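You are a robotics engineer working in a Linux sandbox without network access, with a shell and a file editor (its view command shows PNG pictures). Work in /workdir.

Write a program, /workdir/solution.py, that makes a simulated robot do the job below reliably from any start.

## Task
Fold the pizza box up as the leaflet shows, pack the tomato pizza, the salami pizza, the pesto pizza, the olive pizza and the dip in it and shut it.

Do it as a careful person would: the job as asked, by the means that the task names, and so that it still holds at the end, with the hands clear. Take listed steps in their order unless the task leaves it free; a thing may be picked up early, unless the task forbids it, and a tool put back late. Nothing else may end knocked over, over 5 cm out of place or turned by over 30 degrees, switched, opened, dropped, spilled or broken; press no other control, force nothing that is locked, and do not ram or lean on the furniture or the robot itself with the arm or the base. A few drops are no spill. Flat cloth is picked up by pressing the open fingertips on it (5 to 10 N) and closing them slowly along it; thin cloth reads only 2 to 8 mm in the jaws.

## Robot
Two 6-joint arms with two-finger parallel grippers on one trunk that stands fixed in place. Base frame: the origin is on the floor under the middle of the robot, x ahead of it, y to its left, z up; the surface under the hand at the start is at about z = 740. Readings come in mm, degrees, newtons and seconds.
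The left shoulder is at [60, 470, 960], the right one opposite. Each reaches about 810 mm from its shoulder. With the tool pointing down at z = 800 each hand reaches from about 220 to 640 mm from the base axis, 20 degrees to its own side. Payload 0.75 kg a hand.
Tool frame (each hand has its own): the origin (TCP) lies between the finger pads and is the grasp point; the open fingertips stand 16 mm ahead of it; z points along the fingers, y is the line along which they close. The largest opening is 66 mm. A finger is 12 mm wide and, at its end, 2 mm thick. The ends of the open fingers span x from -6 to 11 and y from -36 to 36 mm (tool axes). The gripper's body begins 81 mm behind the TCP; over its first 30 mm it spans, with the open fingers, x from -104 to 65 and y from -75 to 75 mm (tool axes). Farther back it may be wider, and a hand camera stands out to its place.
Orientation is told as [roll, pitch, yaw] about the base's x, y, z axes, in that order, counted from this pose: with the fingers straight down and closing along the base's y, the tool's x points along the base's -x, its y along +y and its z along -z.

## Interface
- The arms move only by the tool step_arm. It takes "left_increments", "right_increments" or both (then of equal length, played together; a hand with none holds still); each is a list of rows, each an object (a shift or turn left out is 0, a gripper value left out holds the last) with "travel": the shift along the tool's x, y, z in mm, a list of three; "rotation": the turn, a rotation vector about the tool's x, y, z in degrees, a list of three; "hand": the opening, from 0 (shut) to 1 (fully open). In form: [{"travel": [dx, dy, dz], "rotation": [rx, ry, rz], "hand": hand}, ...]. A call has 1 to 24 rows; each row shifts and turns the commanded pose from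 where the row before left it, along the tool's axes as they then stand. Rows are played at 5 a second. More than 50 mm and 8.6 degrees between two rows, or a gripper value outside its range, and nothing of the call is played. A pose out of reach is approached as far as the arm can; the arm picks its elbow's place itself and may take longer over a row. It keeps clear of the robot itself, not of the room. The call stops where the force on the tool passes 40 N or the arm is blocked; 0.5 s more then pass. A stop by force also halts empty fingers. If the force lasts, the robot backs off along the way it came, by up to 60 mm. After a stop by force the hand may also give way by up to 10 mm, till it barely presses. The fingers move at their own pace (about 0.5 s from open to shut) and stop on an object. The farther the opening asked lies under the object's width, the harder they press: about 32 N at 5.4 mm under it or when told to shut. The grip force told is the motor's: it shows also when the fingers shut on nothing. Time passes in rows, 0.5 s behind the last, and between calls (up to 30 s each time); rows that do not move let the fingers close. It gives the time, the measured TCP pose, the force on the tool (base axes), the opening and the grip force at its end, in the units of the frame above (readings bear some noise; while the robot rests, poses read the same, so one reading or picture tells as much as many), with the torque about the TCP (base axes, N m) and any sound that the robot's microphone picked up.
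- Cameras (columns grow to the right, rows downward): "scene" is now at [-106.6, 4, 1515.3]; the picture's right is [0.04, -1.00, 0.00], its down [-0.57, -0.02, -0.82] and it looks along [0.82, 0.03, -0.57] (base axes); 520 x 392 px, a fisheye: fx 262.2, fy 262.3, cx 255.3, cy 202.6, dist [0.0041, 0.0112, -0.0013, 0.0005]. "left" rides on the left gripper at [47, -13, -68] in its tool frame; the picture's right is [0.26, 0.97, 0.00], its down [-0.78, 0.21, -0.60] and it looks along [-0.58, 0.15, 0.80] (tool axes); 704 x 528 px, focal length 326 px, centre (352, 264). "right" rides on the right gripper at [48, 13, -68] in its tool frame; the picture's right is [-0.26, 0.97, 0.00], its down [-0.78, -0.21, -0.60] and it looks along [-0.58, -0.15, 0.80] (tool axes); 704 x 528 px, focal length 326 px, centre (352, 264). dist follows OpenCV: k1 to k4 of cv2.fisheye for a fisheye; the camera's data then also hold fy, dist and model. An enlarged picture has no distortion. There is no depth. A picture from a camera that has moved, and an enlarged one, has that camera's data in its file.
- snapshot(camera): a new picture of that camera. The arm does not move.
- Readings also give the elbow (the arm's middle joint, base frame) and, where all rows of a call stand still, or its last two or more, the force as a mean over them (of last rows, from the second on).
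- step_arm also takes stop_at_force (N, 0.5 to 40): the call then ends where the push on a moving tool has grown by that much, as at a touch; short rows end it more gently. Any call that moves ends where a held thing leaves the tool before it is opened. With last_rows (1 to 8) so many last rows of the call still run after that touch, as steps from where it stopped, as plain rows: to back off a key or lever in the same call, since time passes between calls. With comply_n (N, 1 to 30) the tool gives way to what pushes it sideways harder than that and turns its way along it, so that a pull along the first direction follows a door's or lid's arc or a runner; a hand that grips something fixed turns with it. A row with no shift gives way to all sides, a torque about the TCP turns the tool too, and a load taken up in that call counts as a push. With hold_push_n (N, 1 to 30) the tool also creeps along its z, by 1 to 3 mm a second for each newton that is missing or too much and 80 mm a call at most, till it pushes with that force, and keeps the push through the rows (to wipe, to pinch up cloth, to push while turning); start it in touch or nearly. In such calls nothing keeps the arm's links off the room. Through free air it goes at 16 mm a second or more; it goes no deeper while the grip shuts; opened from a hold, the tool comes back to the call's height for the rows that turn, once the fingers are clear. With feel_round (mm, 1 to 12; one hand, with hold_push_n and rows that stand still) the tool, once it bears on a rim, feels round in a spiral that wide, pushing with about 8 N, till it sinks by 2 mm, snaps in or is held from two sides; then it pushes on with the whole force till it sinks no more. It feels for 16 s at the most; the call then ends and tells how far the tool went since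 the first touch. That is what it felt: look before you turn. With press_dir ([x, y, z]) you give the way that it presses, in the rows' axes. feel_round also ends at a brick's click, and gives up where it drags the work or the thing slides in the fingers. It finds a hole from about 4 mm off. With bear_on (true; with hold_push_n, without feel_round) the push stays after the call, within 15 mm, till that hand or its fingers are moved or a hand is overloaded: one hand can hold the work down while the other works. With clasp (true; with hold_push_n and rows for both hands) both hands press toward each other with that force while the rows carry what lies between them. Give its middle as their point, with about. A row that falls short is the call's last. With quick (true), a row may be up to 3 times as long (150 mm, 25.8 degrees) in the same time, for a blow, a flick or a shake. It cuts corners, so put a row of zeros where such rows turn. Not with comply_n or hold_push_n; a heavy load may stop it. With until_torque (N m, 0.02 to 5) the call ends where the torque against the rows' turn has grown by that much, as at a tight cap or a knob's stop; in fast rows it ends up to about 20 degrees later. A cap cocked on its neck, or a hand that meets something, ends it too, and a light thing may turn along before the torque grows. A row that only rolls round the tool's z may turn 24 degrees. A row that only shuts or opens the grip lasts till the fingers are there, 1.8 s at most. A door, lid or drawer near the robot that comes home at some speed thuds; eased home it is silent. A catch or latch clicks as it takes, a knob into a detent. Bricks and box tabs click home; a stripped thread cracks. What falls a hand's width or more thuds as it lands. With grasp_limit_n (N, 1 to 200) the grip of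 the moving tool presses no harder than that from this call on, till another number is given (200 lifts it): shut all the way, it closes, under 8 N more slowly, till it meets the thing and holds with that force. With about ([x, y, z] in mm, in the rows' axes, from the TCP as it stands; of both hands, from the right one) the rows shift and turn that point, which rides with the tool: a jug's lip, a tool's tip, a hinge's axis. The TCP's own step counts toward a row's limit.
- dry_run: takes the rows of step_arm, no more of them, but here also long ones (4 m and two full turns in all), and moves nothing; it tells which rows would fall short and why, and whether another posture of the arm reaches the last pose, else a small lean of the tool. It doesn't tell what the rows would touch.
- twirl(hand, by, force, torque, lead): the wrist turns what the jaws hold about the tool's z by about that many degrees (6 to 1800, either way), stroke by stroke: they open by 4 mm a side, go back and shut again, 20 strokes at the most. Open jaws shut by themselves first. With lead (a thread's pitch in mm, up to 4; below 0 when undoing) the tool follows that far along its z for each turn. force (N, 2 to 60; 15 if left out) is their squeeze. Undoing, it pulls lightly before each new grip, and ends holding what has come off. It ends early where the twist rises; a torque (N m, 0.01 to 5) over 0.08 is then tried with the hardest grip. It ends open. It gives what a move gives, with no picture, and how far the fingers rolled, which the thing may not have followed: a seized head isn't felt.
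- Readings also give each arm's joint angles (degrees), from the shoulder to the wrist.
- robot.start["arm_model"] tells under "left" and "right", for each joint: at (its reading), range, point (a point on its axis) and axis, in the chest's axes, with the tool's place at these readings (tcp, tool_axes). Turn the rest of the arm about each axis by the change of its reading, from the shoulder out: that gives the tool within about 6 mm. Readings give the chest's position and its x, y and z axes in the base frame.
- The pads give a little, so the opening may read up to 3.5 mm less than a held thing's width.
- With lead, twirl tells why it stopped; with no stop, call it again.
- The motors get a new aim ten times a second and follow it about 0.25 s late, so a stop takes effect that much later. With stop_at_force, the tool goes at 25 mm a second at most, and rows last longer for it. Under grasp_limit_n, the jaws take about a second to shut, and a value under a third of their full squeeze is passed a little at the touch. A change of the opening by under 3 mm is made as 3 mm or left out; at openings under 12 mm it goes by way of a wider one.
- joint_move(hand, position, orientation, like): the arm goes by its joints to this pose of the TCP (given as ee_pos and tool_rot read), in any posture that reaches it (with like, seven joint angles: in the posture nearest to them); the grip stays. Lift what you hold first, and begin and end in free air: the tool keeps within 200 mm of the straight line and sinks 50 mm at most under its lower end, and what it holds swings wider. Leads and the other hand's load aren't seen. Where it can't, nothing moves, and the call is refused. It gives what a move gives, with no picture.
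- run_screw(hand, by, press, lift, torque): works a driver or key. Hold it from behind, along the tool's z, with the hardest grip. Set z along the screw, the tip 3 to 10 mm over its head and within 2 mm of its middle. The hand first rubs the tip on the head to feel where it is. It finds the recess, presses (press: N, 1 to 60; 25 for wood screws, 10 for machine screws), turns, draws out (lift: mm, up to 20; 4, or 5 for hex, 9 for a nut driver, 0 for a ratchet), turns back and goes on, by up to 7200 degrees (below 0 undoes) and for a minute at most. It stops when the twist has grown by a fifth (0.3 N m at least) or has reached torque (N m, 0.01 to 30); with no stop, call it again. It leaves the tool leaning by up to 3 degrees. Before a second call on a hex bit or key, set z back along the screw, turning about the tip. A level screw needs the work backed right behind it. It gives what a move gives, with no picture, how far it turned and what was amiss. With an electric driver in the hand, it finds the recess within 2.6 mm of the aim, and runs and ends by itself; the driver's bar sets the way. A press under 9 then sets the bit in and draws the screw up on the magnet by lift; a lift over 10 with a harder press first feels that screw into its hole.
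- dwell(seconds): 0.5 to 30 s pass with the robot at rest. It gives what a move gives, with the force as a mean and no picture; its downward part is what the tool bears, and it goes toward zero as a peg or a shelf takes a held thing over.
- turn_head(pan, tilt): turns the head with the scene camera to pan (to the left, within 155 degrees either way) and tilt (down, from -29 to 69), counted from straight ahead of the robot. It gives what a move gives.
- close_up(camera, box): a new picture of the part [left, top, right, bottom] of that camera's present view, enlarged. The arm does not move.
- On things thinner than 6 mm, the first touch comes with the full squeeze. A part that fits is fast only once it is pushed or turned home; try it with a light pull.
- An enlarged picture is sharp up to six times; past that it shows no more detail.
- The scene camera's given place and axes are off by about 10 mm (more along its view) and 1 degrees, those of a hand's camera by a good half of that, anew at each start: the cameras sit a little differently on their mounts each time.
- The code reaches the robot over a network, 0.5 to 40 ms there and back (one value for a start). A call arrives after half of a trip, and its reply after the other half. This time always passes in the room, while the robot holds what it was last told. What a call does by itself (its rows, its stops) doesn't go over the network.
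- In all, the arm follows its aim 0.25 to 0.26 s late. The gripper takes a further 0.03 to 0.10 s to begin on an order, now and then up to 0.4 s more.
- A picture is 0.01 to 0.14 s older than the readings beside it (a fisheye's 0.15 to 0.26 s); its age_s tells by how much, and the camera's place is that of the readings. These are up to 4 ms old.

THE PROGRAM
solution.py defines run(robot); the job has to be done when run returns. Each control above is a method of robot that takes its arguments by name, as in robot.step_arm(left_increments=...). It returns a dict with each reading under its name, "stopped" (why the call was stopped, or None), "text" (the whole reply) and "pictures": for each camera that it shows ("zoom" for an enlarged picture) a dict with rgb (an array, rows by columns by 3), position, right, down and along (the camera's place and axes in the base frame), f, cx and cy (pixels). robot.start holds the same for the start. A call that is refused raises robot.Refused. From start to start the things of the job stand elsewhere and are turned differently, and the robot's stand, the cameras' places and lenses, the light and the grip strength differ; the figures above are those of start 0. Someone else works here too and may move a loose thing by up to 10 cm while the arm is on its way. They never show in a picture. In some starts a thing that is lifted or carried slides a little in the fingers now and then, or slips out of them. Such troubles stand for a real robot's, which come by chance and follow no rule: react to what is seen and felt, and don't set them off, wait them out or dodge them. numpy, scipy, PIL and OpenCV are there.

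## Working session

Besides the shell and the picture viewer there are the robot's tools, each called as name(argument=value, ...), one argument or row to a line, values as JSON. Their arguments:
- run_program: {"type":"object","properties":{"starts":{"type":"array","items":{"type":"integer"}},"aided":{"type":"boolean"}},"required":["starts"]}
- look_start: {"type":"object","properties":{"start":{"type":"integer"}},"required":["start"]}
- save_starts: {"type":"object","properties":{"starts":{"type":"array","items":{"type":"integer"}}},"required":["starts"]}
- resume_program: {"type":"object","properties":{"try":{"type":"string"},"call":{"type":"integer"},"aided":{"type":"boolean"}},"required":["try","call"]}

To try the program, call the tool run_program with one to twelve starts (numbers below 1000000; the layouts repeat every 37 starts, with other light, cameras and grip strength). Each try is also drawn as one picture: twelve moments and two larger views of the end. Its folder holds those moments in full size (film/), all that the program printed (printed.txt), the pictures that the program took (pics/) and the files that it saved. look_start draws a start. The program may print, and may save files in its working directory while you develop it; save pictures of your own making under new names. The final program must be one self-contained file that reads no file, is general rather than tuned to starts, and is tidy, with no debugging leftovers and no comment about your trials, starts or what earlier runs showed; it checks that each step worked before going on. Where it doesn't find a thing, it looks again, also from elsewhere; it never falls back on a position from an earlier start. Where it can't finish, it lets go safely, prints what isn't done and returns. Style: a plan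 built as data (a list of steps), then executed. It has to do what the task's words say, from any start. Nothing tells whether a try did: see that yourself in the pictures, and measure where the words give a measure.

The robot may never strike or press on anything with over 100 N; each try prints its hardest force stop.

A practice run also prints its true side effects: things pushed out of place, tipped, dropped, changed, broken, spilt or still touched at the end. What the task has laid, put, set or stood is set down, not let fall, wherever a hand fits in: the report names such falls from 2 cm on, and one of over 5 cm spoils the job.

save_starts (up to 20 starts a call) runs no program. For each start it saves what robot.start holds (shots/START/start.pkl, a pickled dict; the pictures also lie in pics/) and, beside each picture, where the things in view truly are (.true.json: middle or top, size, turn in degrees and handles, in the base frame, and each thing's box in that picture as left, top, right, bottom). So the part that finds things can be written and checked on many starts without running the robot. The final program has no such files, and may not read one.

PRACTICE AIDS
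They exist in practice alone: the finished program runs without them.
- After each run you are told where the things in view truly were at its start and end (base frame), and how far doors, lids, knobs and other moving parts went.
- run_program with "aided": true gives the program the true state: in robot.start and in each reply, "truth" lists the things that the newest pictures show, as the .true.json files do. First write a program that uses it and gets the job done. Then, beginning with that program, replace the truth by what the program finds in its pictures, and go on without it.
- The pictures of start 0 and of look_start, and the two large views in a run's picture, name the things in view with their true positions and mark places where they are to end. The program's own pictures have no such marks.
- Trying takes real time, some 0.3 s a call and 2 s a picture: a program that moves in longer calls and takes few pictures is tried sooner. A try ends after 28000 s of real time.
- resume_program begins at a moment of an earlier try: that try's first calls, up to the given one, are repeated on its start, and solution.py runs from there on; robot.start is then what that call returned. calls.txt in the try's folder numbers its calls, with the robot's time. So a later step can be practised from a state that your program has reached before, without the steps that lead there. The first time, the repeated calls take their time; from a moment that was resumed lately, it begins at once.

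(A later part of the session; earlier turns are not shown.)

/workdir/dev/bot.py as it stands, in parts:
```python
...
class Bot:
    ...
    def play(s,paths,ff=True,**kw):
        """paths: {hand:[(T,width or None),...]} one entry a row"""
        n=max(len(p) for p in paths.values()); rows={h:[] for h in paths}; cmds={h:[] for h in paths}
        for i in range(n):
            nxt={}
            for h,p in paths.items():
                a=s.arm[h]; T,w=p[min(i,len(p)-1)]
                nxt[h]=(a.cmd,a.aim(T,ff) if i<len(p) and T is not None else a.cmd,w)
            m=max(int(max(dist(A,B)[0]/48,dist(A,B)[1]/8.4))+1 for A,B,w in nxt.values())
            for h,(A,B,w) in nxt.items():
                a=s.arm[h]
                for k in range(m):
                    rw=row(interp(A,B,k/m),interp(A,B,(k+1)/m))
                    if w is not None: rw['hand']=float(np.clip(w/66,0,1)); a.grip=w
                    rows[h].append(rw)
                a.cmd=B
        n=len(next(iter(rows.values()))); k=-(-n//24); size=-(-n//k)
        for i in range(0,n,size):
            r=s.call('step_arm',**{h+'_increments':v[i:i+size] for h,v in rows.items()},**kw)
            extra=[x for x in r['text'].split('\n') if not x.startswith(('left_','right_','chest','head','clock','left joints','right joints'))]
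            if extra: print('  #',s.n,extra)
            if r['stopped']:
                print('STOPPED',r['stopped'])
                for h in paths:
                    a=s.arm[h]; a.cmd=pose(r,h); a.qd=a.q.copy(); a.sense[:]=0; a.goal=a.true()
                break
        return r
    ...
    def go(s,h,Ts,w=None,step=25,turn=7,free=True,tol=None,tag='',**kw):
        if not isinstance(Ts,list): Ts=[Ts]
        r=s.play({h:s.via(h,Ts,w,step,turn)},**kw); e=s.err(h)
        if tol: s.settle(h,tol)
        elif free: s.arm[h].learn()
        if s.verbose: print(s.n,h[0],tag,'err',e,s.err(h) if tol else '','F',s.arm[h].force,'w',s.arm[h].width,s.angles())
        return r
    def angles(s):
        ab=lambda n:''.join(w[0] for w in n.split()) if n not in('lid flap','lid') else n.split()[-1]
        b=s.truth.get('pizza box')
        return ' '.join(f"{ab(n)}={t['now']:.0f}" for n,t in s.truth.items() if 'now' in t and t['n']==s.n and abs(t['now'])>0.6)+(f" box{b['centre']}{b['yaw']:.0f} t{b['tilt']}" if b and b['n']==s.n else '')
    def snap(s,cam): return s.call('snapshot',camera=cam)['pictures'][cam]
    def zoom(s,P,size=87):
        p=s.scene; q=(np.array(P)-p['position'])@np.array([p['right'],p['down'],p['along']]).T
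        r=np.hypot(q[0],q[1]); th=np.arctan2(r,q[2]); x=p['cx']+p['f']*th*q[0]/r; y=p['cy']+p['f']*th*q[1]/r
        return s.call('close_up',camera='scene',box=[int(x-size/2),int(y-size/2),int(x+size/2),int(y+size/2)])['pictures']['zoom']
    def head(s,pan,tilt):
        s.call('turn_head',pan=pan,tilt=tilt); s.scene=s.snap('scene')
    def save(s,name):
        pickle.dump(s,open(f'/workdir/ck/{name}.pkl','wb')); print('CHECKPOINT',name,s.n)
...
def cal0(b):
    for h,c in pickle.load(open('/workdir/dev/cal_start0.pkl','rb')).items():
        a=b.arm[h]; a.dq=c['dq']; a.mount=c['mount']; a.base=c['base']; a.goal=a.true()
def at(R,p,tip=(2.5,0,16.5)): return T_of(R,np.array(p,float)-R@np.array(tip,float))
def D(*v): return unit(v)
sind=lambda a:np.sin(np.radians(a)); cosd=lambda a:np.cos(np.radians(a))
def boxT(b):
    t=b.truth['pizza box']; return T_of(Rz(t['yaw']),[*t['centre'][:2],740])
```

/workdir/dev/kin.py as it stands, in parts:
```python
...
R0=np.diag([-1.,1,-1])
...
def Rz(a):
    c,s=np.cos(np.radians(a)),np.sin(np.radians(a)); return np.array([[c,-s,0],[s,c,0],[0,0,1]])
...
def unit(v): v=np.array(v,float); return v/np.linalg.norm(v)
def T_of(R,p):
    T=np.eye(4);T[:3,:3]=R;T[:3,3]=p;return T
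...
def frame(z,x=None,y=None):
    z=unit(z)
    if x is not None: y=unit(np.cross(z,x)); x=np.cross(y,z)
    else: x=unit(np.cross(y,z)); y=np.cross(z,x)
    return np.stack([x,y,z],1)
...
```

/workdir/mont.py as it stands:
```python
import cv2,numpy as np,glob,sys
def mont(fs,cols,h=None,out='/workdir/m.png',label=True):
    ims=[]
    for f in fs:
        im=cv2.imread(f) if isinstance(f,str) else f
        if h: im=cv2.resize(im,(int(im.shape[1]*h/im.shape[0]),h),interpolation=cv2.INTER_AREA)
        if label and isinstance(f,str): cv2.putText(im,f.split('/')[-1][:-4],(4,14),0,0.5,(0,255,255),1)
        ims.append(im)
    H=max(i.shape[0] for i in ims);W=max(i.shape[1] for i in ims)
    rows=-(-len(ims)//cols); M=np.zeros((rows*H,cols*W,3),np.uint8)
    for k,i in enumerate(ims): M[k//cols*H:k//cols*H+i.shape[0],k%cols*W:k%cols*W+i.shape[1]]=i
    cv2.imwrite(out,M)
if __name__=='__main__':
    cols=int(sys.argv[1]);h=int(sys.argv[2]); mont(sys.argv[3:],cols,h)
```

run_program(
  starts=[0],
  aided=true,
)

```text
start 0: the program ran to its end; ended at 30 s after 29 calls; force stops 0; side effects: supper box is still touched; picture: runs/011_start0/film.png
truly, at the start (base frame, mm): pizza box middle [361.0, -110.0, 741.0], turned -4.0 degrees; tomato pizza middle [613.0, 162.0, 759.0], turned -91.0 degrees; pizza box inside top [361.0, -108.0, 743.0], turned -4.0 degrees; salami pizza middle [606.0, 64.0, 759.0], turned -96.0 degrees; pesto pizza middle [599.0, -34.0, 759.0], turned -92.0 degrees; olive pizza middle [592.0, -131.0, 759.0], turned -97.0 degrees; dip middle [586.0, -222.0, 763.0], turned -94.0 degrees; pizza box lid middle [378.0, 118.0, 741.0], turned to 0.0 degrees (shut 90.0, open 0.0); pizza box left lid wing middle [277.0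, 129.0, 741.0], turned to 0.0 degrees (shut 90.0, open 0.0); pizza box front wall middle [352.0, -226.0, 741.0], turned to -0.0 degrees (shut 90.0, open 0.0); pizza box left side middle [250.0, -101.0, 741.0], turned to 0.0 degrees (shut 90.0, open 0.0); pizza box back wall middle [370.0, 7.0, 741.0], turned to -0.0 degrees (shut 90.0, open 0.0); pizza box left front ear middle [241.0, -218.0, 741.0], turned to -0.0 degrees (shut 90.0, open 0.0); pizza box wall top middle [350.0, -254.0, 741.0], turned to -0.0 degrees (shut 90.0, open 0.0); pizza box left back ear middle [259.0, 15.0, 741.0], turned to 0.0 degrees (shut 90.0, open 0.0); pizza box lid flap middle [387.0, 225.0, 741.0], turned to 0.0 degrees (shut 90.0, open 0.0)
truly, at the end (base frame, mm): pizza box middle [357.0, -110.0, 741.0], turned -6.0 degrees; tomato pizza middle [613.0, 162.0, 759.0], turned -91.0 degrees; pizza box inside top [357.0, -108.0, 743.0], turned -6.0 degrees; salami pizza middle [606.0, 64.0, 759.0], turned -96.0 degrees; pesto pizza middle [599.0, -34.0, 759.0], turned -92.0 degrees; olive pizza middle [592.0, -131.0, 759.0], turned -97.0 degrees; dip middle [586.0, -222.0, 763.0], turned -94.0 degrees; pizza box back wall middle [369.0, 6.0, 741.0], turned to 0.0 degrees (shut 90.0, open 0.0); pizza box right side middle [468.0, -122.0, 741.0], turned to -0.0 degrees (shut 90.0, open 0.0); pizza box right front ear middle [456.0, -239.0, 742.0], turned to 0.0 degrees (shut 90.0, open 0.0); pizza box right back ear middle [480.0, -6.0, 742.0], turned to 0.0 degrees (shut 90.0, open 0.0); pizza box front wall middle [345.0, -226.0, 742.0], turned to 0.0 degrees (shut 90.0, open 0.0); pizza box left back ear middle [258.0, 17.0, 742.0], turned to 0.0 degrees (shut 90.0, open 0.0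); pizza box left side middle [246.0, -98.0, 742.0], turned to 0.0 degrees (shut 90.0, open 0.0); pizza box wall top middle [342.0, -254.0, 742.0], turned to -0.0 degrees (shut 90.0, open 0.0); pizza box lid middle [381.0, 117.0, 741.0], turned to -0.0 degrees (shut 90.0, open 0.0)
truly, parts that move: pizza box lid turns from 90 (shut) to 0 (open) degrees: 0 at the start, 0 to 0 on the way, -0 at the end; pizza box left lid wing turns from 90 (shut) to 0 (open) degrees: 0 at the start, 0 to 0 on the way, 0 at the end; pizza box front wall turns from 90 (shut) to 0 (open) degrees: -0 at the start, -0 to -0 on the way, 0 at the end; pizza box left side turns from 90 (shut) to 0 (open) degrees: 0 at the start, 0 to 0 on the way, 0 at the end; pizza box back wall turns from 90 (shut) to 0 (open) degrees: -0 at the start, -0 to -0 on the way, 0 at the end; pizza box left front ear turns from 90 (shut) to 0 (open) degrees: -0 at the start, -0 to -0 on the way, -0 at the end; pizza box wall top turns from 90 (shut) to 0 (open) degrees: -0 at the start, -0 to -0 on the way, -0 at the end; pizza box left back ear turns from 90 (shut) to 0 (open) degrees: 0 at the start, 0 to 0 on the way, 0 at the end
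3 l  err [1.4 0.6 1.7]  F [-2.   3.5  1.2] w 0.0  box[361.0, -110.0, 741.0]-4 t0
4 l  err [ 0.  -0.4  0.7]  F [-2.4  1.9  1.3] w 0.0  box[361.0, -110.0, 741.0]-4 t0
5 l press err [ 1. -1.  3.]  F [-2.3  3.7  3.2] w 0.0  box[361.0, -110.0, 741.0]-4 t0
6 r  err [-0.5  1.1 -0. ]  F [-4.3 -2.7  0.6] w 66.0  box[362.0, -111.0, 741.0]-4 t0
11 r  err [-0.   0.7 -0.4] [ 0.3  0.3 -0.6] F [-4.3 -0.9  1.1] w 66.0  box[362.0, -111.0, 741.0]-4 t0
13 r z5 err [ 0.6  0.1 -1.1]  F [-4.6 -2.5  1.8] w 66.0  box[362.0, -111.0, 741.0]-4 t0
14 r z3 err [1.1 0.2 0.8]  F [-4.3 -3.1  3.2] w 65.7  box[362.0, -111.0, 741.0]-4 t0
15 r z2 err [1.1 0.3 1.7]  F [-6.1 -3.4  5.1] w 65.5  box[362.0, -111.0, 741.0]-4 t0
16 r z1 err [1.3 0.3 2.6]  F [-8.  -4.1  5.9] w 65.3  box[362.0, -111.0, 741.0]-4 t0
17 r z0 err [1.4 0.4 3.6]  F [-5.4 -3.6  4.8] w 65.3  box[362.0, -111.0, 741.0]-4 t0
19 r u139 err [3.5 0.2 2.6]  F [6.4 0.9 0. ] w 66.0  box[362.0, -111.0, 741.0]-4 t0
20 r u137 err [ 3.5 -0.3  2.7]  F [ 6.5  1.4 -0.9] w 66.0  box[362.0, -111.0, 741.0]-4 t0
21 r u135 err [ 3.9 -0.   2.8]  F [ 7.5  0.8 -0.5] w 66.0  box[362.0, -111.0, 741.0]-4 t0
22 r u133 err [ 5.2 -0.2  2.5]  F [ 8.4  1.  -0.4] w 66.0  box[362.0, -111.0, 741.0]-4 t0
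24 r u132 z3 err [ 4.2 -1.   0.7]  F [ 6.4  0.7 -0.8] w 66.0  box[361.0, -111.0, 741.0]-5 t0
25 r u131 z6 err [ 1.6 -2.2 -1.8]  F [ 4.6  0.7 -2.2] w 66.0  box[358.0, -110.0, 741.0]-6 t0
26 r u129 z9 err [-0.6  0.2 -2.1]  F [ 5.2  2.2 -1.9] w 66.0  box[357.0, -110.0, 741.0]-6 t0
27 r u122 z12 err [-0.7  0.8 -2.6]  F [ 4.5  2.2 -2.9] w 66.0  box[357.0, -110.0, 741.0]-6 t0
CHECKPOINT a 29
```

```bash
cd /workdir; cat > last.sh <<'E'
#!/bin/bash
# last.sh N cols h : montage of last N pictures of the newest run
d=$(ls -d /workdir/runs/* | sort | tail -1)
python3 /workdir/mont.py ${2:-3} ${3:-400} $(ls $d/pics/*.png | tail -n ${1:-6})
E
chmod +x last.sh; ./last.sh 4 2 400; cat runs/011_start0/printed.txt | head -8
```

```text
3 l  err [1.4 0.6 1.7]  F [-2.   3.5  1.2] w 0.0  box[361.0, -110.0, 741.0]-4 t0
4 l  err [ 0.  -0.4  0.7]  F [-2.4  1.9  1.3] w 0.0  box[361.0, -110.0, 741.0]-4 t0
5 l press err [ 1. -1.  3.]  F [-2.3  3.7  3.2] w 0.0  box[361.0, -110.0, 741.0]-4 t0
6 r  err [-0.5  1.1 -0. ]  F [-4.3 -2.7  0.6] w 66.0  box[362.0, -111.0, 741.0]-4 t0
11 r  err [-0.   0.7 -0.4] [ 0.3  0.3 -0.6] F [-4.3 -0.9  1.1] w 66.0  box[362.0, -111.0, 741.0]-4 t0
13 r z5 err [ 0.6  0.1 -1.1]  F [-4.6 -2.5  1.8] w 66.0  box[362.0, -111.0, 741.0]-4 t0
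14 r z3 err [1.1 0.2 0.8]  F [-4.3 -3.1  3.2] w 65.7  box[362.0, -111.0, 741.0]-4 t0
15 r z2 err [1.1 0.3 1.7]  F [-6.1 -3.4  5.1] w 65.5  box[362.0, -111.0, 741.0]-4 t0
```

View /workdir/m.png

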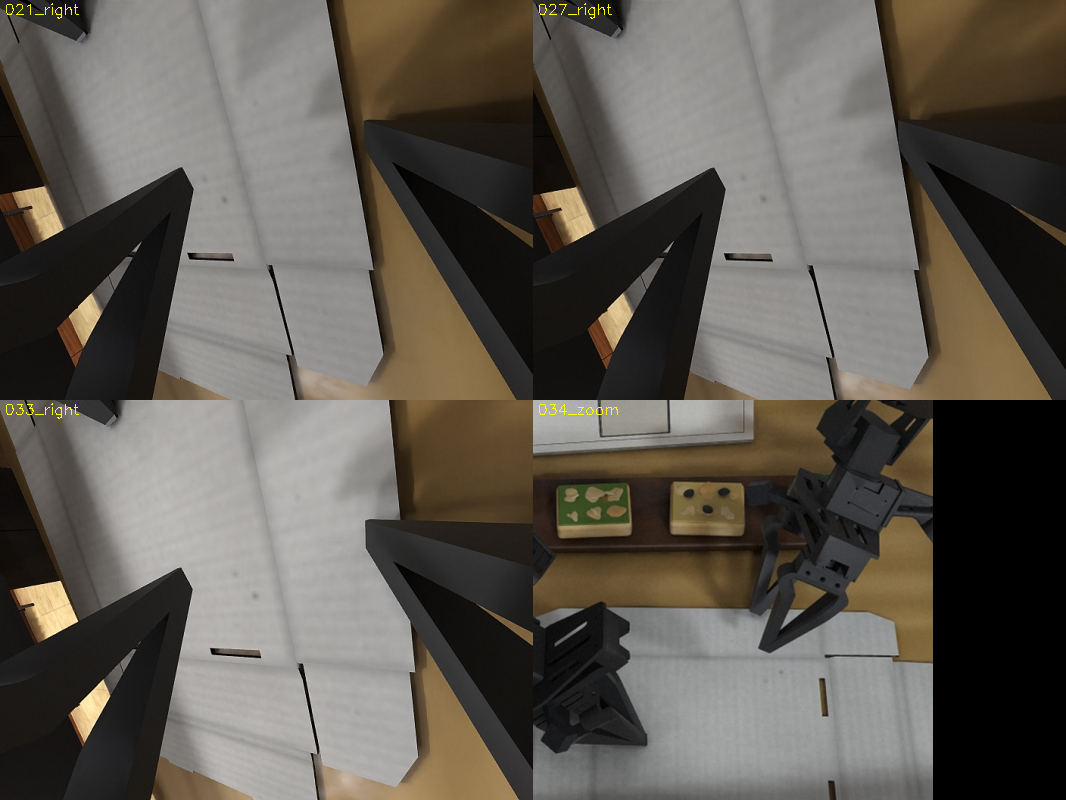

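```bash
cd /workdir; cat > solution.py <<'E'
import sys
sys.path.insert(0,'/workdir/dev')
from bot import *
def run(robot):
    b=Bot(robot); cal0(b)
    B=T_of(Rz(-4.34),[361.1,-109.6,740])
    b.head(-5,55)
    RL=frame(D(0,-0.6,-0.8),x=[-1,0,0])
    b.go('left',B@at(RL,[0,-10,30]),0)
    b.go('left',B@at(RL,[0,-10,10]),0,step=8)
    b.go('left',B@at(RL,[0,-10,-4]),0,step=3,free=False,tag='press')
    al,be=15,25
    def RR(al,be): return frame(cosd(be)*D(-sind(al),0,-cosd(al))+sind(be)*D(0,1,0),y=[cosd(al),0,-sind(al)])
    R=RR(al,be); tip=(7.5,33,16.5); v=-12
    b.go('right',B@at(R,[142,v-30,90],tip),66)
    b.go('right',B@at(R,[142,v,8],tip),66,step=10,tol=0.7)
    look=lambda: b.zoom((B@[110,-30,30,1])[:3])
    look()
    B=boxT(b)
    for z in (2,0): b.go('right',B@at(R,[142,v,z],tip),step=2,free=False,tag=f'z{z}')
    for u in (137,134,132,130): b.go('right',B@at(R,[u,v,0],tip),step=1,free=False,tag=f'u{u}')
    b.snap('right')
    for th in (3,6,9,12,16,20,25,30,40): b.go('right',B@at(R,[86.5+44*cosd(th),v,1.5+44*sind(th)],tip),step=1,free=False,tag=f'th{th}')
    b.snap('right');look()
    b.save('a')
E
```

```text
(no output)
```

run_program(
  starts=[0],
  aided=true,
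)

```text
start 0: the program ran to its end; ended at 34 s after 27 calls; force stops 0; side effects: supper box is still touched; picture: runs/012_start0/film.png
truly, at the start (base frame, mm): pizza box middle [361.0, -110.0, 741.0], turned -4.0 degrees; tomato pizza middle [613.0, 162.0, 759.0], turned -91.0 degrees; pizza box inside top [361.0, -108.0, 743.0], turned -4.0 degrees; salami pizza middle [606.0, 64.0, 759.0], turned -96.0 degrees; pesto pizza middle [599.0, -34.0, 759.0], turned -92.0 degrees; olive pizza middle [592.0, -131.0, 759.0], turned -97.0 degrees; dip middle [586.0, -222.0, 763.0], turned -94.0 degrees; pizza box lid middle [378.0, 118.0, 741.0], turned to 0.0 degrees (shut 90.0, open 0.0); pizza box left lid wing middle [277.0, 129.0, 741.0], turned to 0.0 degrees (shut 90.0, open 0.0); pizza box front wall middle [352.0, -226.0, 741.0], turned to -0.0 degrees (shut 90.0, open 0.0); pizza box left side middle [250.0, -101.0, 741.0], turned to 0.0 degrees (shut 90.0, open 0.0); pizza box back wall middle [370.0, 7.0, 741.0], turned to -0.0 degrees (shut 90.0, open 0.0); pizza box left front ear middle [241.0, -218.0, 741.0], turned to -0.0 degrees (shut 90.0, open 0.0); pizza box wall top middle [350.0, -254.0, 741.0], turned to -0.0 degrees (shut 90.0, open 0.0); pizza box left back ear middle [259.0, 15.0, 741.0], turned to 0.0 degrees (shut 90.0, open 0.0); pizza box lid flap middle [387.0, 225.0, 741.0], turned to 0.0 degrees (shut 90.0, open 0.0)
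truly, at the end (base frame, mm): pizza box middle [358.0, -116.0, 741.0], turned -5.0 degrees; tomato pizza middle [613.0, 162.0, 759.0], turned -91.0 degrees; pizza box inside top [358.0, -114.0, 743.0], turned -5.0 degrees; salami pizza middle [606.0, 64.0, 759.0], turned -96.0 degrees; pesto pizza middle [599.0, -34.0, 759.0], turned -92.0 degrees; olive pizza middle [592.0, -131.0, 759.0], turned -97.0 degrees; dip middle [586.0, -222.0, 763.0], turned -94.0 degrees; pizza box right side middle [470.0, -126.0, 741.0], turned to -0.0 degrees (shut 90.0, open 0.0); pizza box right front ear middle [458.0, -243.0, 742.0], turned to 0.0 degrees (shut 90.0, open 0.0); pizza box front wall middle [347.0, -232.0, 742.0], turned to 0.0 degrees (shut 90.0, open 0.0); pizza box left side middle [247.0, -105.0, 742.0], turned to 0.0 degrees (shut 90.0, open 0.0); pizza box back wall middle [369.0, 1.0, 741.0], turned to 0.0 degrees (shut 90.0, open 0.0); pizza box wall top middle [345.0, -260.0, 742.0], turned to -0.0 degrees (shut 90.0, open 0.0); pizza box right back ear middle [480.0, -10.0, 742.0], turned to 0.0 degrees (shut 90.0, open 0.0); pizza box left front ear middle [236.0, -222.0, 742.0], turned to 0.0 degrees (shut 90.0, open 0.0); pizza box left back ear middle [258.0, 11.0, 742.0], turned to 0.0 degrees (shut 90.0, open 0.0)
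truly, parts that move: pizza box lid turns from 90 (shut) to 0 (open) degrees: 0 at the start, 0 to 0 on the way, 0 at the end; pizza box left lid wing turns from 90 (shut) to 0 (open) degrees: 0 at the start, 0 to 0 on the way, 0 at the end; pizza box front wall turns from 90 (shut) to 0 (open) degrees: -0 at the start, -0 to -0 on the way, 0 at the end; pizza box left side turns from 90 (shut) to 0 (open) degrees: 0 at the start, 0 to 0 on the way, 0 at the end; pizza box back wall turns from 90 (shut) to 0 (open) degrees: -0 at the start, -0 to -0 on the way, 0 at the end; pizza box left front ear turns from 90 (shut) to 0 (open) degrees: -0 at the start, -0 to -0 on the way, 0 at the end; pizza box wall top turns from 90 (shut) to 0 (open) degrees: -0 at the start, -0 to -0 on the way, -0 at the end; pizza box left back ear turns from 90 (shut) to 0 (open) degrees: 0 at the start, 0 to 0 on the way, 0 at the end
3 l  err [-0.1  1.5  1.1]  F [-2.5  5.1  1. ] w 0.0  box[361.0, -110.0, 741.0]-4 t0
4 l  err [-0.4 -1.1  1.1]  F [-3.   3.5  1.2] w 0.0  box[361.0, -110.0, 741.0]-4 t0
5 l press err [ 1.2 -4.2  8.7]  F [-3.5  6.2  6.4] w 0.0  box[362.0, -112.0, 741.0]-4 t0
6 r  err [0.5 1.7 0.9]  F [-2.6 -2.   0.5] w 66.0  box[363.0, -113.0, 741.0]-4 t0
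8 r  err [-1.5  0.8 -1.1] [0.2 0.1 0.2] F [-1.3 -0.1 -1.2] w 66.0  box[363.0, -113.0, 741.0]-4 t0
10 r z2 err [-0.   0.7  3.5]  F [-9.4 -3.7  7.3] w 65.3  box[363.0, -113.0, 741.0]-4 t0
11 r z0 err [0.4 0.8 5.3]  F [-10.2  -7.    9.1] w 64.7  box[363.0, -113.0, 741.0]-4 t0
12 r u137 err [4.4 0.4 5.2]  F [6.3 1.7 1.1] w 66.0  box[363.0, -113.0, 741.0]-4 t0
13 r u134 err [ 5.6 -0.4  5.2]  F [6.5 0.8 1.3] w 66.0  box[363.0, -114.0, 741.0]-4 t0
14 r u132 err [ 6.3 -0.6  5. ]  F [8.  2.3 0.4] w 66.0  box[363.0, -114.0, 741.0]-4 t0
15 r u130 err [ 7.3 -0.8  5. ]  F [ 8.9  2.8 -0.3] w 66.0  box[363.0, -114.0, 741.0]-4 t0
17 r th3 err [ 4.2 -2.7  1.7]  F [ 2.7 -0.8 -2.6] w 66.0  box[361.0, -115.0, 741.0]-5 t0
18 r th6 err [ 4.1 -3.  -0.5]  F [ 7.3  2.3 -2.6] w 66.0  box[360.0, -115.0, 741.0]-5 t0
19 r th9 err [ 3.4 -3.7 -1.5]  F [ 7.6  0.6 -3.6] w 66.0 rs=2 box[360.0, -115.0, 741.0]-5 t0
20 r th12 err [ 3.7 -3.8 -2.6]  F [ 6.9  2.  -2.8] w 66.0 rs=3 box[359.0, -115.0, 741.0]-5 t0
21 r th16 err [ 3.4 -4.8 -3.2]  F [ 8.2  1.9 -4.9] w 66.0 rs=6 box[359.0, -115.0, 741.0]-5 t0
22 r th20 err [ 3.9 -4.7 -3.9]  F [ 7.4  1.7 -5.3] w 66.0 rs=8 box[358.0, -115.0, 741.0]-5 t0
23 r th25 err [-1.  -1.7 -2.6]  F [ 4.3  2.6 -2.4] w 66.0  box[358.0, -115.0, 741.0]-5 t0
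24 r th30 err [-0.8 -1.3 -2.5]  F [ 4.4  2.3 -2.4] w 66.0  box[358.0, -115.0, 741.0]-5 t0
25 r th40 err [-0.3 -1.6 -2.4]  F [ 3.2  2.7 -2. ] w 66.0  box[358.0, -116.0, 741.0]-5 t0
CHECKPOINT a 27
```

```bash
cd /workdir; cat > solution.py <<'E'
import sys
sys.path.insert(0,'/workdir/dev')
from bot import *
def run(robot):
    b=Bot(robot); cal0(b)
    B=T_of(Rz(-4.34),[361.1,-109.6,740])
    b.head(-5,55)
    RL=frame(D(0,-0.4,-0.9),x=[0,-1,0])
    b.go('left',B@at(RL,[0,50,30]),66)
    b.go('left',B@at(RL,[0,50,12]),step=8)
    b.go('left',B@at(RL,[0,50,-4]),step=3,free=False,tag='press')
    look=lambda: b.zoom((B@[0,-190,10,1])[:3])
    look()
    for al in (62,45,30):
        B=boxT(b)
        R=frame(D(0,sind(al),-cosd(al)),x=[-1,0,0]); tip=(2.5,-33,16.5)
        b.go('right',B@at(R,[0,-205,40],tip),66)
        b.go('right',B@at(R,[0,-205,8],tip),66,step=10,tol=0.7)
        for z in (2,-1): b.go('right',B@at(R,[0,-205,z],tip),step=2,free=False,tag=f'z{z}')
        for v in (-199,-196,-193,-190,-187): b.go('right',B@at(R,[0,v,-1],tip),step=1,free=False,tag=f'v{v}')
        b.snap('right'); look()
        for z in (2,5,9): b.go('right',B@at(R,[0,-187,z],tip),step=1,free=False,tag=f'z{z}')
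        b.snap('right');look()
        b.go('right',B@at(R,[0,-215,15],tip),66)
E
```

```text
(no output)
```

run_program(
  starts=[0],
  aided=true,
)

```text
start 0: the program ran to its end; ended at 91 s after 63 calls; force stops 11, the hardest at 44 N; side effects: supper box is still touched; picture: runs/013_start0/film.png
truly, at the start (base frame, mm): pizza box middle [361.0, -110.0, 741.0], turned -4.0 degrees; tomato pizza middle [613.0, 162.0, 759.0], turned -91.0 degrees; pizza box inside top [361.0, -108.0, 743.0], turned -4.0 degrees; salami pizza middle [606.0, 64.0, 759.0], turned -96.0 degrees; pesto pizza middle [599.0, -34.0, 759.0], turned -92.0 degrees; olive pizza middle [592.0, -131.0, 759.0], turned -97.0 degrees; dip middle [586.0, -222.0, 763.0], turned -94.0 degrees; pizza box lid middle [378.0, 118.0, 741.0], turned to 0.0 degrees (shut 90.0, open 0.0); pizza box left lid wing middle [277.0, 129.0, 741.0], turned to 0.0 degrees (shut 90.0, open 0.0); pizza box front wall middle [352.0, -226.0, 741.0], turned to -0.0 degrees (shut 90.0, open 0.0); pizza box left side middle [250.0, -101.0, 741.0], turned to 0.0 degrees (shut 90.0, open 0.0); pizza box back wall middle [370.0, 7.0, 741.0], turned to -0.0 degrees (shut 90.0, open 0.0); pizza box left front ear middle [241.0, -218.0, 741.0], turned to -0.0 degrees (shut 90.0, open 0.0); pizza box wall top middle [350.0, -254.0, 741.0], turned to -0.0 degrees (shut 90.0, open 0.0); pizza box left back ear middle [259.0, 15.0, 741.0], turned to 0.0 degrees (shut 90.0, open 0.0); pizza box lid flap middle [387.0, 225.0, 741.0], turned to 0.0 degrees (shut 90.0, open 0.0)
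truly, at the end (base frame, mm): pizza box middle [365.0, -96.0, 742.0], turned -4.0 degrees; tomato pizza middle [613.0, 162.0, 759.0], turned -91.0 degrees; pizza box inside top [365.0, -95.0, 743.0], turned -4.0 degrees; salami pizza middle [606.0, 64.0, 759.0], turned -96.0 degrees; pesto pizza middle [599.0, -34.0, 759.0], turned -92.0 degrees; olive pizza middle [592.0, -131.0, 759.0], turned -97.0 degrees; dip middle [586.0, -222.0, 763.0], turned -94.0 degrees; pizza box inner wall middle [354.0, -269.0, 742.0], turned to -0.0 degrees (shut 90.0, open 0.0); pizza box wall top middle [356.0, -241.0, 742.0], turned to 0.0 degrees (shut 90.0, open 0.0); pizza box back wall middle [373.0, 20.0, 741.0], turned to -0.0 degrees (shut 90.0, open 0.0); pizza box front wall middle [358.0, -213.0, 742.0], turned to 0.0 degrees (shut 90.0, open 0.0); pizza box left side middle [254.0, -89.0, 742.0], turned to 0.0 degrees (shut 90.0, open 0.0); pizza box right side middle [477.0, -104.0, 742.0], turned to 0.0 degrees (shut 90.0, open 0.0); pizza box left back ear middle [262.0, 27.0, 742.0], turned to 0.0 degrees (shut 90.0, open 0.0); pizza box right back ear middle [484.0, 12.0, 742.0], turned to 0.0 degrees (shut 90.0, open 0.0); pizza box right front ear middle [469.0, -221.0, 742.0], turned to 0.0 degrees (shut 90.0, open 0.0)
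truly, parts that move: pizza box lid turns from 90 (shut) to 0 (open) degrees: 0 at the start, 0 to 0 on the way, -0 at the end; pizza box left lid wing turns from 90 (shut) to 0 (open) degrees: 0 at the start, 0 to 0 on the way, 0 at the end; pizza box front wall turns from 90 (shut) to 0 (open) degrees: -0 at the start, -0 to -0 on the way, 0 at the end; pizza box left side turns from 90 (shut) to 0 (open) degrees: 0 at the start, 0 to 0 on the way, 0 at the end; pizza box back wall turns from 90 (shut) to 0 (open) degrees: -0 at the start, -0 to -0 on the way, -0 at the end; pizza box left front ear turns from 90 (shut) to 0 (open) degrees: -0 at the start, -0 to -0 on the way, 0 at the end; pizza box wall top turns from 90 (shut) to 0 (open) degrees: -0 at the start, -0 to -0 on the way, 0 at the end; pizza box left back ear turns from 90 (shut) to 0 (open) degrees: 0 at the start, 0 to 0 on the way, 0 at the end
.4 -1.8] [-0.2 -0.4 -0.2] F [ 1.2  0.  -0.6] w 66.0  box[364.0, -107.0, 742.0]-4 t0
  # 49 ['hardest press of base, trunk or arm so far: 45 N', 'stops so far: 12, the hardest at 44 N']
49 r z2 err [ 1.1 -0.4  0. ]  F [-0.9 -0.2  2.1] w 66.0  box[364.0, -107.0, 741.0]-4 t0
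  # 50 ['hardest press of base, trunk or arm so far: 45 N', 'stops so far: 12, the hardest at 44 N']
50 r z-1 err [ 1.6 -0.8  2.5]  F [-8.1 -3.2 11.5] w 65.7  box[364.0, -107.0, 742.0]-4 t0
  # 51 ['hardest press of base, trunk or arm so far: 45 N', 'stops so far: 12, the hardest at 44 N']
51 r v-199 err [ 1.9 -6.7  2.7]  F [-14.2 -18.1  23.3] w 66.0  box[364.0, -107.0, 742.0]-4 t0
  # 52 ['hardest press of base, trunk or arm so far: 45 N', 'stops so far: 12, the hardest at 44 N']
52 r v-196 err [ 1.9 -9.5  2.7]  F [-14.3 -22.6  26.7] w 66.0  box[364.0, -107.0, 742.0]-4 t0
  # 53 ['hardest press of base, trunk or arm so far: 45 N', 'stops so far: 13, the hardest at 44 N', 'stopped in row 2 (right hand): the force on the tool passed its limit at 40 N (the readings are from after the stop); the commanded pose is now the measured one']
STOPPED stopped in row 2 (right hand): the force on the tool passed its limit at 40 N (the readings are from after the stop); the commanded pose is now the measured one
53 r v-193 err [0. 0. 0.]  F [-3.8 -3.9  9. ] w 65.8  box[364.0, -107.0, 742.0]-4 t0
  # 54 ['hardest press of base, trunk or arm so far: 45 N', 'stops so far: 13, the hardest at 44 N']
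54 r v-190 err [ 3.4 -3.   3. ]  F [-5.6 -7.5  9.8] w 66.0  box[365.0, -103.0, 742.0]-4 t0
  # 55 ['hardest press of base, trunk or arm so far: 45 N', 'stops so far: 13, the hardest at 44 N']
55 r v-187 err [ 3.7 -4.3  2.8]  F [ -7.4 -13.1  14.7] w 66.0  box[365.0, -101.0, 742.0]-4 t0
  # 58 ['hardest press of base, trunk or arm so far: 45 N', 'stops so far: 13, the hardest at 44 N']
58 r z2 err [2.3 1.1 2.3]  F [ 2.2  0.  -2.6] w 66.0  box[365.0, -96.0, 742.0]-4 t0
  # 59 ['hardest press of base, trunk or arm so far: 45 N', 'stops so far: 13, the hardest at 44 N']
59 r z5 err [0.7 2.1 1.8]  F [ 3.2  0.7 -3.1] w 66.0  box[365.0, -96.0, 742.0]-4 t0
  # 60 ['hardest press of base, trunk or arm so far: 45 N', 'stops so far: 13, the hardest at 44 N']
60 r z9 err [-0.9  0.9  1.1]  F [ 2.1  0.9 -2.7] w 66.0  box[365.0, -96.0, 742.0]-4 t0
  # 63 ['hardest press of base, trunk or arm so far: 45 N', 'stops so far: 13, the hardest at 44 N']
63 r  err [0.1 0.6 0.5]  F [ 2.6  1.  -4.1] w 66.0  box[365.0, -96.0, 742.0]-4 t0
```

```bash
cd /workdir; ./last.sh 12 4 330; head -16 runs/013_start0/printed.txt
```

```text
3 l  err [0.2 0.4 1.8]  F [-2.3  4.7  0.6] w 66.0  box[361.0, -110.0, 741.0]-4 t0
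4 l  err [ 0.7 -0.9  1.3]  F [-2.5  2.7  0.8] w 66.0  box[361.0, -110.0, 741.0]-4 t0
5 l press err [ 1.  -4.8 10. ]  F [-3.   6.1  8.8] w 66.0  box[362.0, -111.0, 741.0]-4 t0
7 r  err [-1.2  4.2  1.7]  F [-2.   1.8  2.6] w 66.0  box[362.0, -112.0, 741.0]-4 t0
  # 8 ['stops so far: 1, the hardest at 40 N', 'stopped in row 4 (right hand): the force on the tool passed its limit at 40 N (the readings are from after the stop); the commanded pose is now the measured one']
STOPPED stopped in row 4 (right hand): the force on the tool passed its limit at 40 N (the readings are from after the stop); the commanded pose is now the measured one
8 r  err [0. 0. 0.] [0. 0. 0.] F [-2.2  1.3 11.6] w 66.0  box[362.0, -112.0, 741.0]-4 t0
  # 9 ['stops so far: 2, the hardest at 40 N', 'stopped in row 8 (right hand): the force on the tool passed its limit at 40 N (the readings are from after the stop); the commanded pose is now the measured one']
STOPPED stopped in row 8 (right hand): the force on the tool passed its limit at 40 N (the readings are from after the stop); the commanded pose is now the measured one
9 r z2 err [0. 0. 0.]  F [-2.5  0.3 12.5] w 66.0  box[362.0, -112.0, 741.0]-4 t0
  # 10 ['stops so far: 3, the hardest at 40 N', 'stopped in row 8 (right hand): the force on the tool passed its limit at 40 N (the readings are from after the stop); the commanded pose is now the measured one']
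STOPPED stopped in row 8 (right hand): the force on the tool passed its limit at 40 N (the readings are from after the stop); the commanded pose is now the measured one
10 r z-1 err [0. 0. 0.]  F [-2.8  1.8 11.4] w 66.0  box[362.0, -113.0, 741.0]-4 t0
  # 11 ['stops so far: 4, the hardest at 40 N', 'stopped in row 17 (right hand): the force on the tool passed its limit at 40 N (the readings are from after the stop); the commanded pose is now the measured one']
STOPPED stopped in row 17 (right hand): the force on the tool passed its limit at 40 N (the readings are from after the stop); the commanded pose is now the measured one
11 r v-199 err [0. 0. 0.]  F [-2.2  1.1 10.9] w 66.0  box[363.0, -113.0, 741.0]-4 t0
```

View /workdir/m.png

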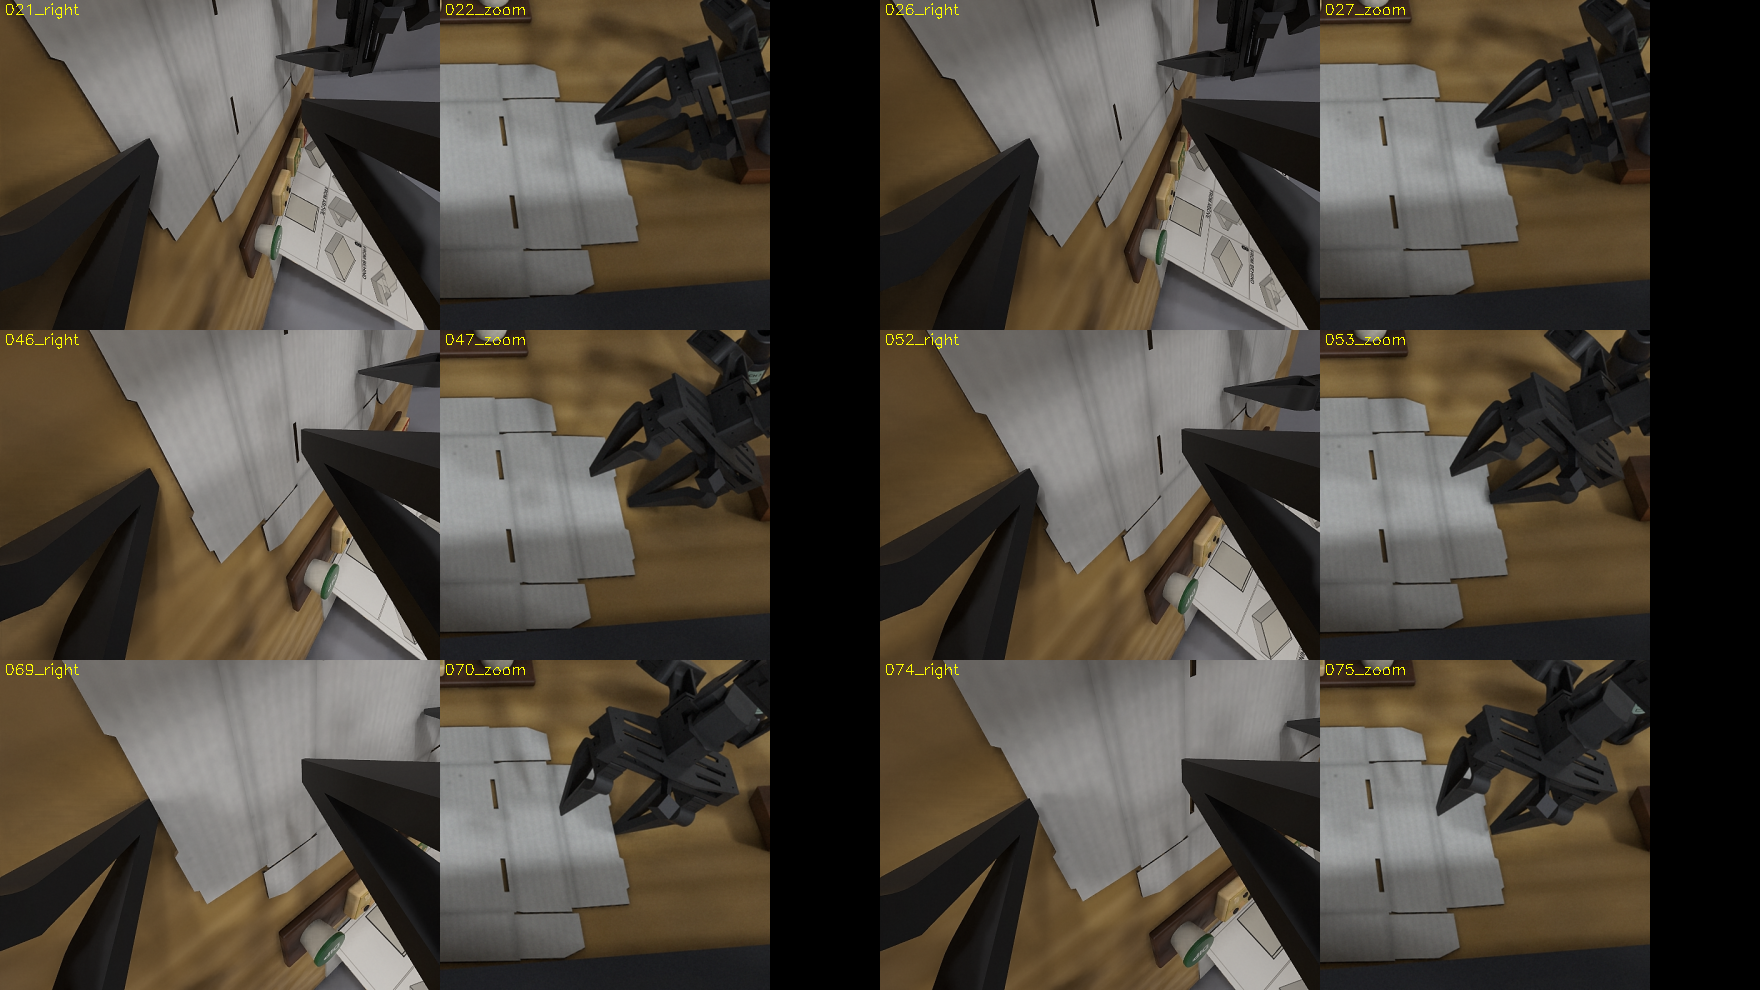

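```bash
cd /workdir; sed -i "s/'left joints','right joints'))\]/'left joints','right joints','hardest','stops so far','stopped in'))]/" dev/bot.py; cat >> dev/bot.py <<'E'
def about(p,axis,deg):
    R=Rot.from_rotvec(unit(axis)*deg,degrees=True).as_matrix(); p=np.array(p,float); return T_of(R,p-R@p)
E
cat > solution.py <<'E'
import sys
sys.path.insert(0,'/workdir/dev')
from bot import *
def run(robot):
    b=Bot(robot); cal0(b)
    B=T_of(Rz(-4.34),[361.1,-109.6,740])
    b.head(-5,55)
    b.go('left',T_of(R0,[300,300,1000]))
    al=3
    R=frame(D(-sind(al),0,-cosd(al)),y=[1,0,0]); w=56; tip=(2.5,-w/2,16.5); v=-30
    b.go('right',B@at(R,[85,v,60],tip),w)
    b.go('right',B@at(R,[85,v,9],tip),w,step=10,tol=0.7)
    look=lambda: b.zoom((B@[110,-30,30,1])[:3])
    look()
    for z in (5,3,1,-1): b.go('right',B@at(R,[85,v,z],tip),step=2,free=False,tag=f'z{z}')
    b.snap('right')
    b.play({'right':[(None,0)]*6},grasp_limit_n=6); print(b.r['right_width'],b.r['right_grasp_force'],b.angles())
    b.snap('right')
    T=at(R,[85,v,-1],tip)
    for th in (3,6,10,15,20,25,30,35,40,45): 
        b.go('right',B@T_of(np.eye(3),[0,0,-4])@about([86.5,0,1.5],[0,-1,0],th)@T_of(np.eye(3),[0,0,4])@T,turn=2,free=False,tag=f'th{th}')
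        if th in (10,25): b.snap('right')
    b.snap('right');look()
    b.save('a')
    b.play({'right':[(None,66)]*4});print(b.r['right_width'],b.r['right_grasp_force'],b.angles())
    look()
E
```

```text
(no output)
```

run_program(
  starts=[0],
  aided=true,
)

```text
start 0: the program ran to its end; ended at 35 s after 33 calls; force stops 0; side effects: supper box is still touched; picture: runs/014_start0/film.png
truly, at the start (base frame, mm): pizza box middle [361.0, -110.0, 741.0], turned -4.0 degrees; tomato pizza middle [613.0, 162.0, 759.0], turned -91.0 degrees; pizza box inside top [361.0, -108.0, 743.0], turned -4.0 degrees; salami pizza middle [606.0, 64.0, 759.0], turned -96.0 degrees; pesto pizza middle [599.0, -34.0, 759.0], turned -92.0 degrees; olive pizza middle [592.0, -131.0, 759.0], turned -97.0 degrees; dip middle [586.0, -222.0, 763.0], turned -94.0 degrees; pizza box lid middle [378.0, 118.0, 741.0], turned to 0.0 degrees (shut 90.0, open 0.0); pizza box left lid wing middle [277.0, 129.0, 741.0], turned to 0.0 degrees (shut 90.0, open 0.0); pizza box front wall middle [352.0, -226.0, 741.0], turned to -0.0 degrees (shut 90.0, open 0.0); pizza box left side middle [250.0, -101.0, 741.0], turned to 0.0 degrees (shut 90.0, open 0.0); pizza box back wall middle [370.0, 7.0, 741.0], turned to -0.0 degrees (shut 90.0, open 0.0); pizza box left front ear middle [241.0, -218.0, 741.0], turned to -0.0 degrees (shut 90.0, open 0.0); pizza box wall top middle [350.0, -254.0, 741.0], turned to -0.0 degrees (shut 90.0, open 0.0); pizza box left back ear middle [259.0, 15.0, 741.0], turned to 0.0 degrees (shut 90.0, open 0.0); pizza box lid flap middle [387.0, 225.0, 741.0], turned to 0.0 degrees (shut 90.0, open 0.0)
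truly, at the end (base frame, mm): pizza box middle [359.0, -108.0, 741.0], turned -5.0 degrees; tomato pizza middle [613.0, 162.0, 759.0], turned -91.0 degrees; pizza box inside top [359.0, -107.0, 743.0], turned -5.0 degrees; salami pizza middle [606.0, 64.0, 759.0], turned -96.0 degrees; pesto pizza middle [599.0, -34.0, 759.0], turned -92.0 degrees; olive pizza middle [592.0, -131.0, 759.0], turned -97.0 degrees; dip middle [586.0, -222.0, 763.0], turned -94.0 degrees; pizza box right side middle [471.0, -117.0, 742.0], turned to 0.1 degrees (shut 90.0, open 0.0); pizza box right front ear middle [461.0, -235.0, 742.0], turned to 0.0 degrees (shut 90.0, open 0.0); pizza box front wall middle [350.0, -225.0, 742.0], turned to 0.0 degrees (shut 90.0, open 0.0); pizza box right back ear middle [480.0, -2.0, 742.0], turned to 0.0 degrees (shut 90.0, open 0.0); pizza box wall top middle [348.0, -253.0, 742.0], turned to -0.0 degrees (shut 90.0, open 0.0); pizza box inner wall middle [345.0, -281.0, 742.0], turned to 0.0 degrees (shut 90.0, open 0.0); pizza box back wall middle [369.0, 8.0, 742.0], turned to 0.0 degrees (shut 90.0, open 0.0); serving board middle [607.0, -28.0, 745.0], turned -94.0 degrees; pizza box left side middle [248.0, -99.0, 742.0], turned to 0.0 degrees (shut 90.0, open 0.0)
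truly, parts that move: pizza box lid turns from 90 (shut) to 0 (open) degrees: 0 at the start, 0 to 0 on the way, 0 at the end; pizza box left lid wing turns from 90 (shut) to 0 (open) degrees: 0 at the start, 0 to 0 on the way, 0 at the end; pizza box front wall turns from 90 (shut) to 0 (open) degrees: -0 at the start, -0 to -0 on the way, 0 at the end; pizza box left side turns from 90 (shut) to 0 (open) degrees: 0 at the start, 0 to 0 on the way, 0 at the end; pizza box back wall turns from 90 (shut) to 0 (open) degrees: -0 at the start, -0 to -0 on the way, 0 at the end; pizza box left front ear turns from 90 (shut) to 0 (open) degrees: -0 at the start, -0 to -0 on the way, -0 at the end; pizza box wall top turns from 90 (shut) to 0 (open) degrees: -0 at the start, -0 to -0 on the way, -0 at the end; pizza box left back ear turns from 90 (shut) to 0 (open) degrees: 0 at the start, 0 to 0 on the way, 0 at the end
3 l  err [-0.4  0.5 -0.9]  F [ 3.  -1.4  0.5] w 66.0  box[361.0, -110.0, 741.0]-4 t0
4 r  err [-1.3 -0.5  0.3]  F [-5.  -2.9  0.9] w 56.0  box[361.0, -110.0, 741.0]-4 t0
9 r  err [ 1.3  1.1 -0.7] [1.6 1.2 1.2] F [-2.7 -2.1  0.7] w 56.0  box[361.0, -110.0, 741.0]-4 t0
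11 r z5 err [1.1 1.8 2.5]  F [-1.5 -0.8  1.1] w 56.0  box[361.0, -110.0, 741.0]-4 t0
12 r z3 err [0.8 1.7 2.3]  F [-3.  -0.7  1.3] w 56.0  box[361.0, -110.0, 741.0]-4 t0
13 r z1 err [1.  1.7 2.8]  F [-2.5 -2.9  1.9] w 56.0  box[361.0, -110.0, 741.0]-4 t0
14 r z-1 err [1.2 1.8 4.7]  F [-4.1 -3.9  4.8] w 56.2  box[361.0, -110.0, 741.0]-4 t0
43.9 5.9  box[362.0, -109.0, 742.0]-4 t0
18 r th3 err [0.5 1.3 4.7]  F [ 4.   3.3 -2. ] w 30.9  box[361.0, -109.0, 742.0]-4 t0
19 r th6 err [-0.5  2.   3.8]  F [3.3 2.  0.5] w 13.4  box[362.0, -110.0, 742.0]-4 t0
20 r th10 err [-0.9  1.6  1.6]  F [ 3.7  1.8 -1.1] w 0.0  box[363.0, -110.0, 742.0]-4 t0
22 r th15 err [-2.2  0.8  0.4]  F [ 3.9  2.7 -1.8] w 0.0  box[363.0, -110.0, 742.0]-4 t0
23 r th20 err [-1.9  1.6  0.4]  F [ 3.   3.3 -2. ] w 0.0  box[363.0, -110.0, 742.0]-4 t0
24 r th25 err [-1.5  1.   0.9]  F [ 3.8  2.7 -2.2] w 0.0  box[363.0, -110.0, 742.0]-4 t0
26 r th30 err [-1.7  1.1  0.2]  F [ 2.9  4.  -2. ] w 0.0  box[363.0, -110.0, 742.0]-4 t0
27 r th35 err [0.6 1.4 0.5]  F [ 2.   2.1 -1.3] w 0.0  box[363.0, -110.0, 742.0]-4 t0
  # 28 ['right hand out of reach, approached as far as the arm can: row 3 (row 3: joint 6 at its end (1 is at the shoulder); short by 9.0 mm and 1.0 degrees)']
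28 r th40 err [ 3.2  0.8 -0.4]  F [ 1.3  2.1 -1.8] w 0.0  box[363.0, -110.0, 742.0]-4 t0
  # 29 ['right hand out of reach, approached as far as the arm can: row 1 (row 1: joint 6 at its end (1 is at the shoulder); short by 7.0 mm and 1.0 degrees)']
29 r th45 err [ 4.3  0.7 -1.7]  F [ 0.8  0.9 -0.6] w 0.0  box[363.0, -110.0, 742.0]-4 t0
CHECKPOINT a 31
65.5 0.0  box[359.0, -108.0, 741.0]-5 t0
```

```bash
cd /workdir; ./last.sh 8 4 330
```

```text
(no output)
```

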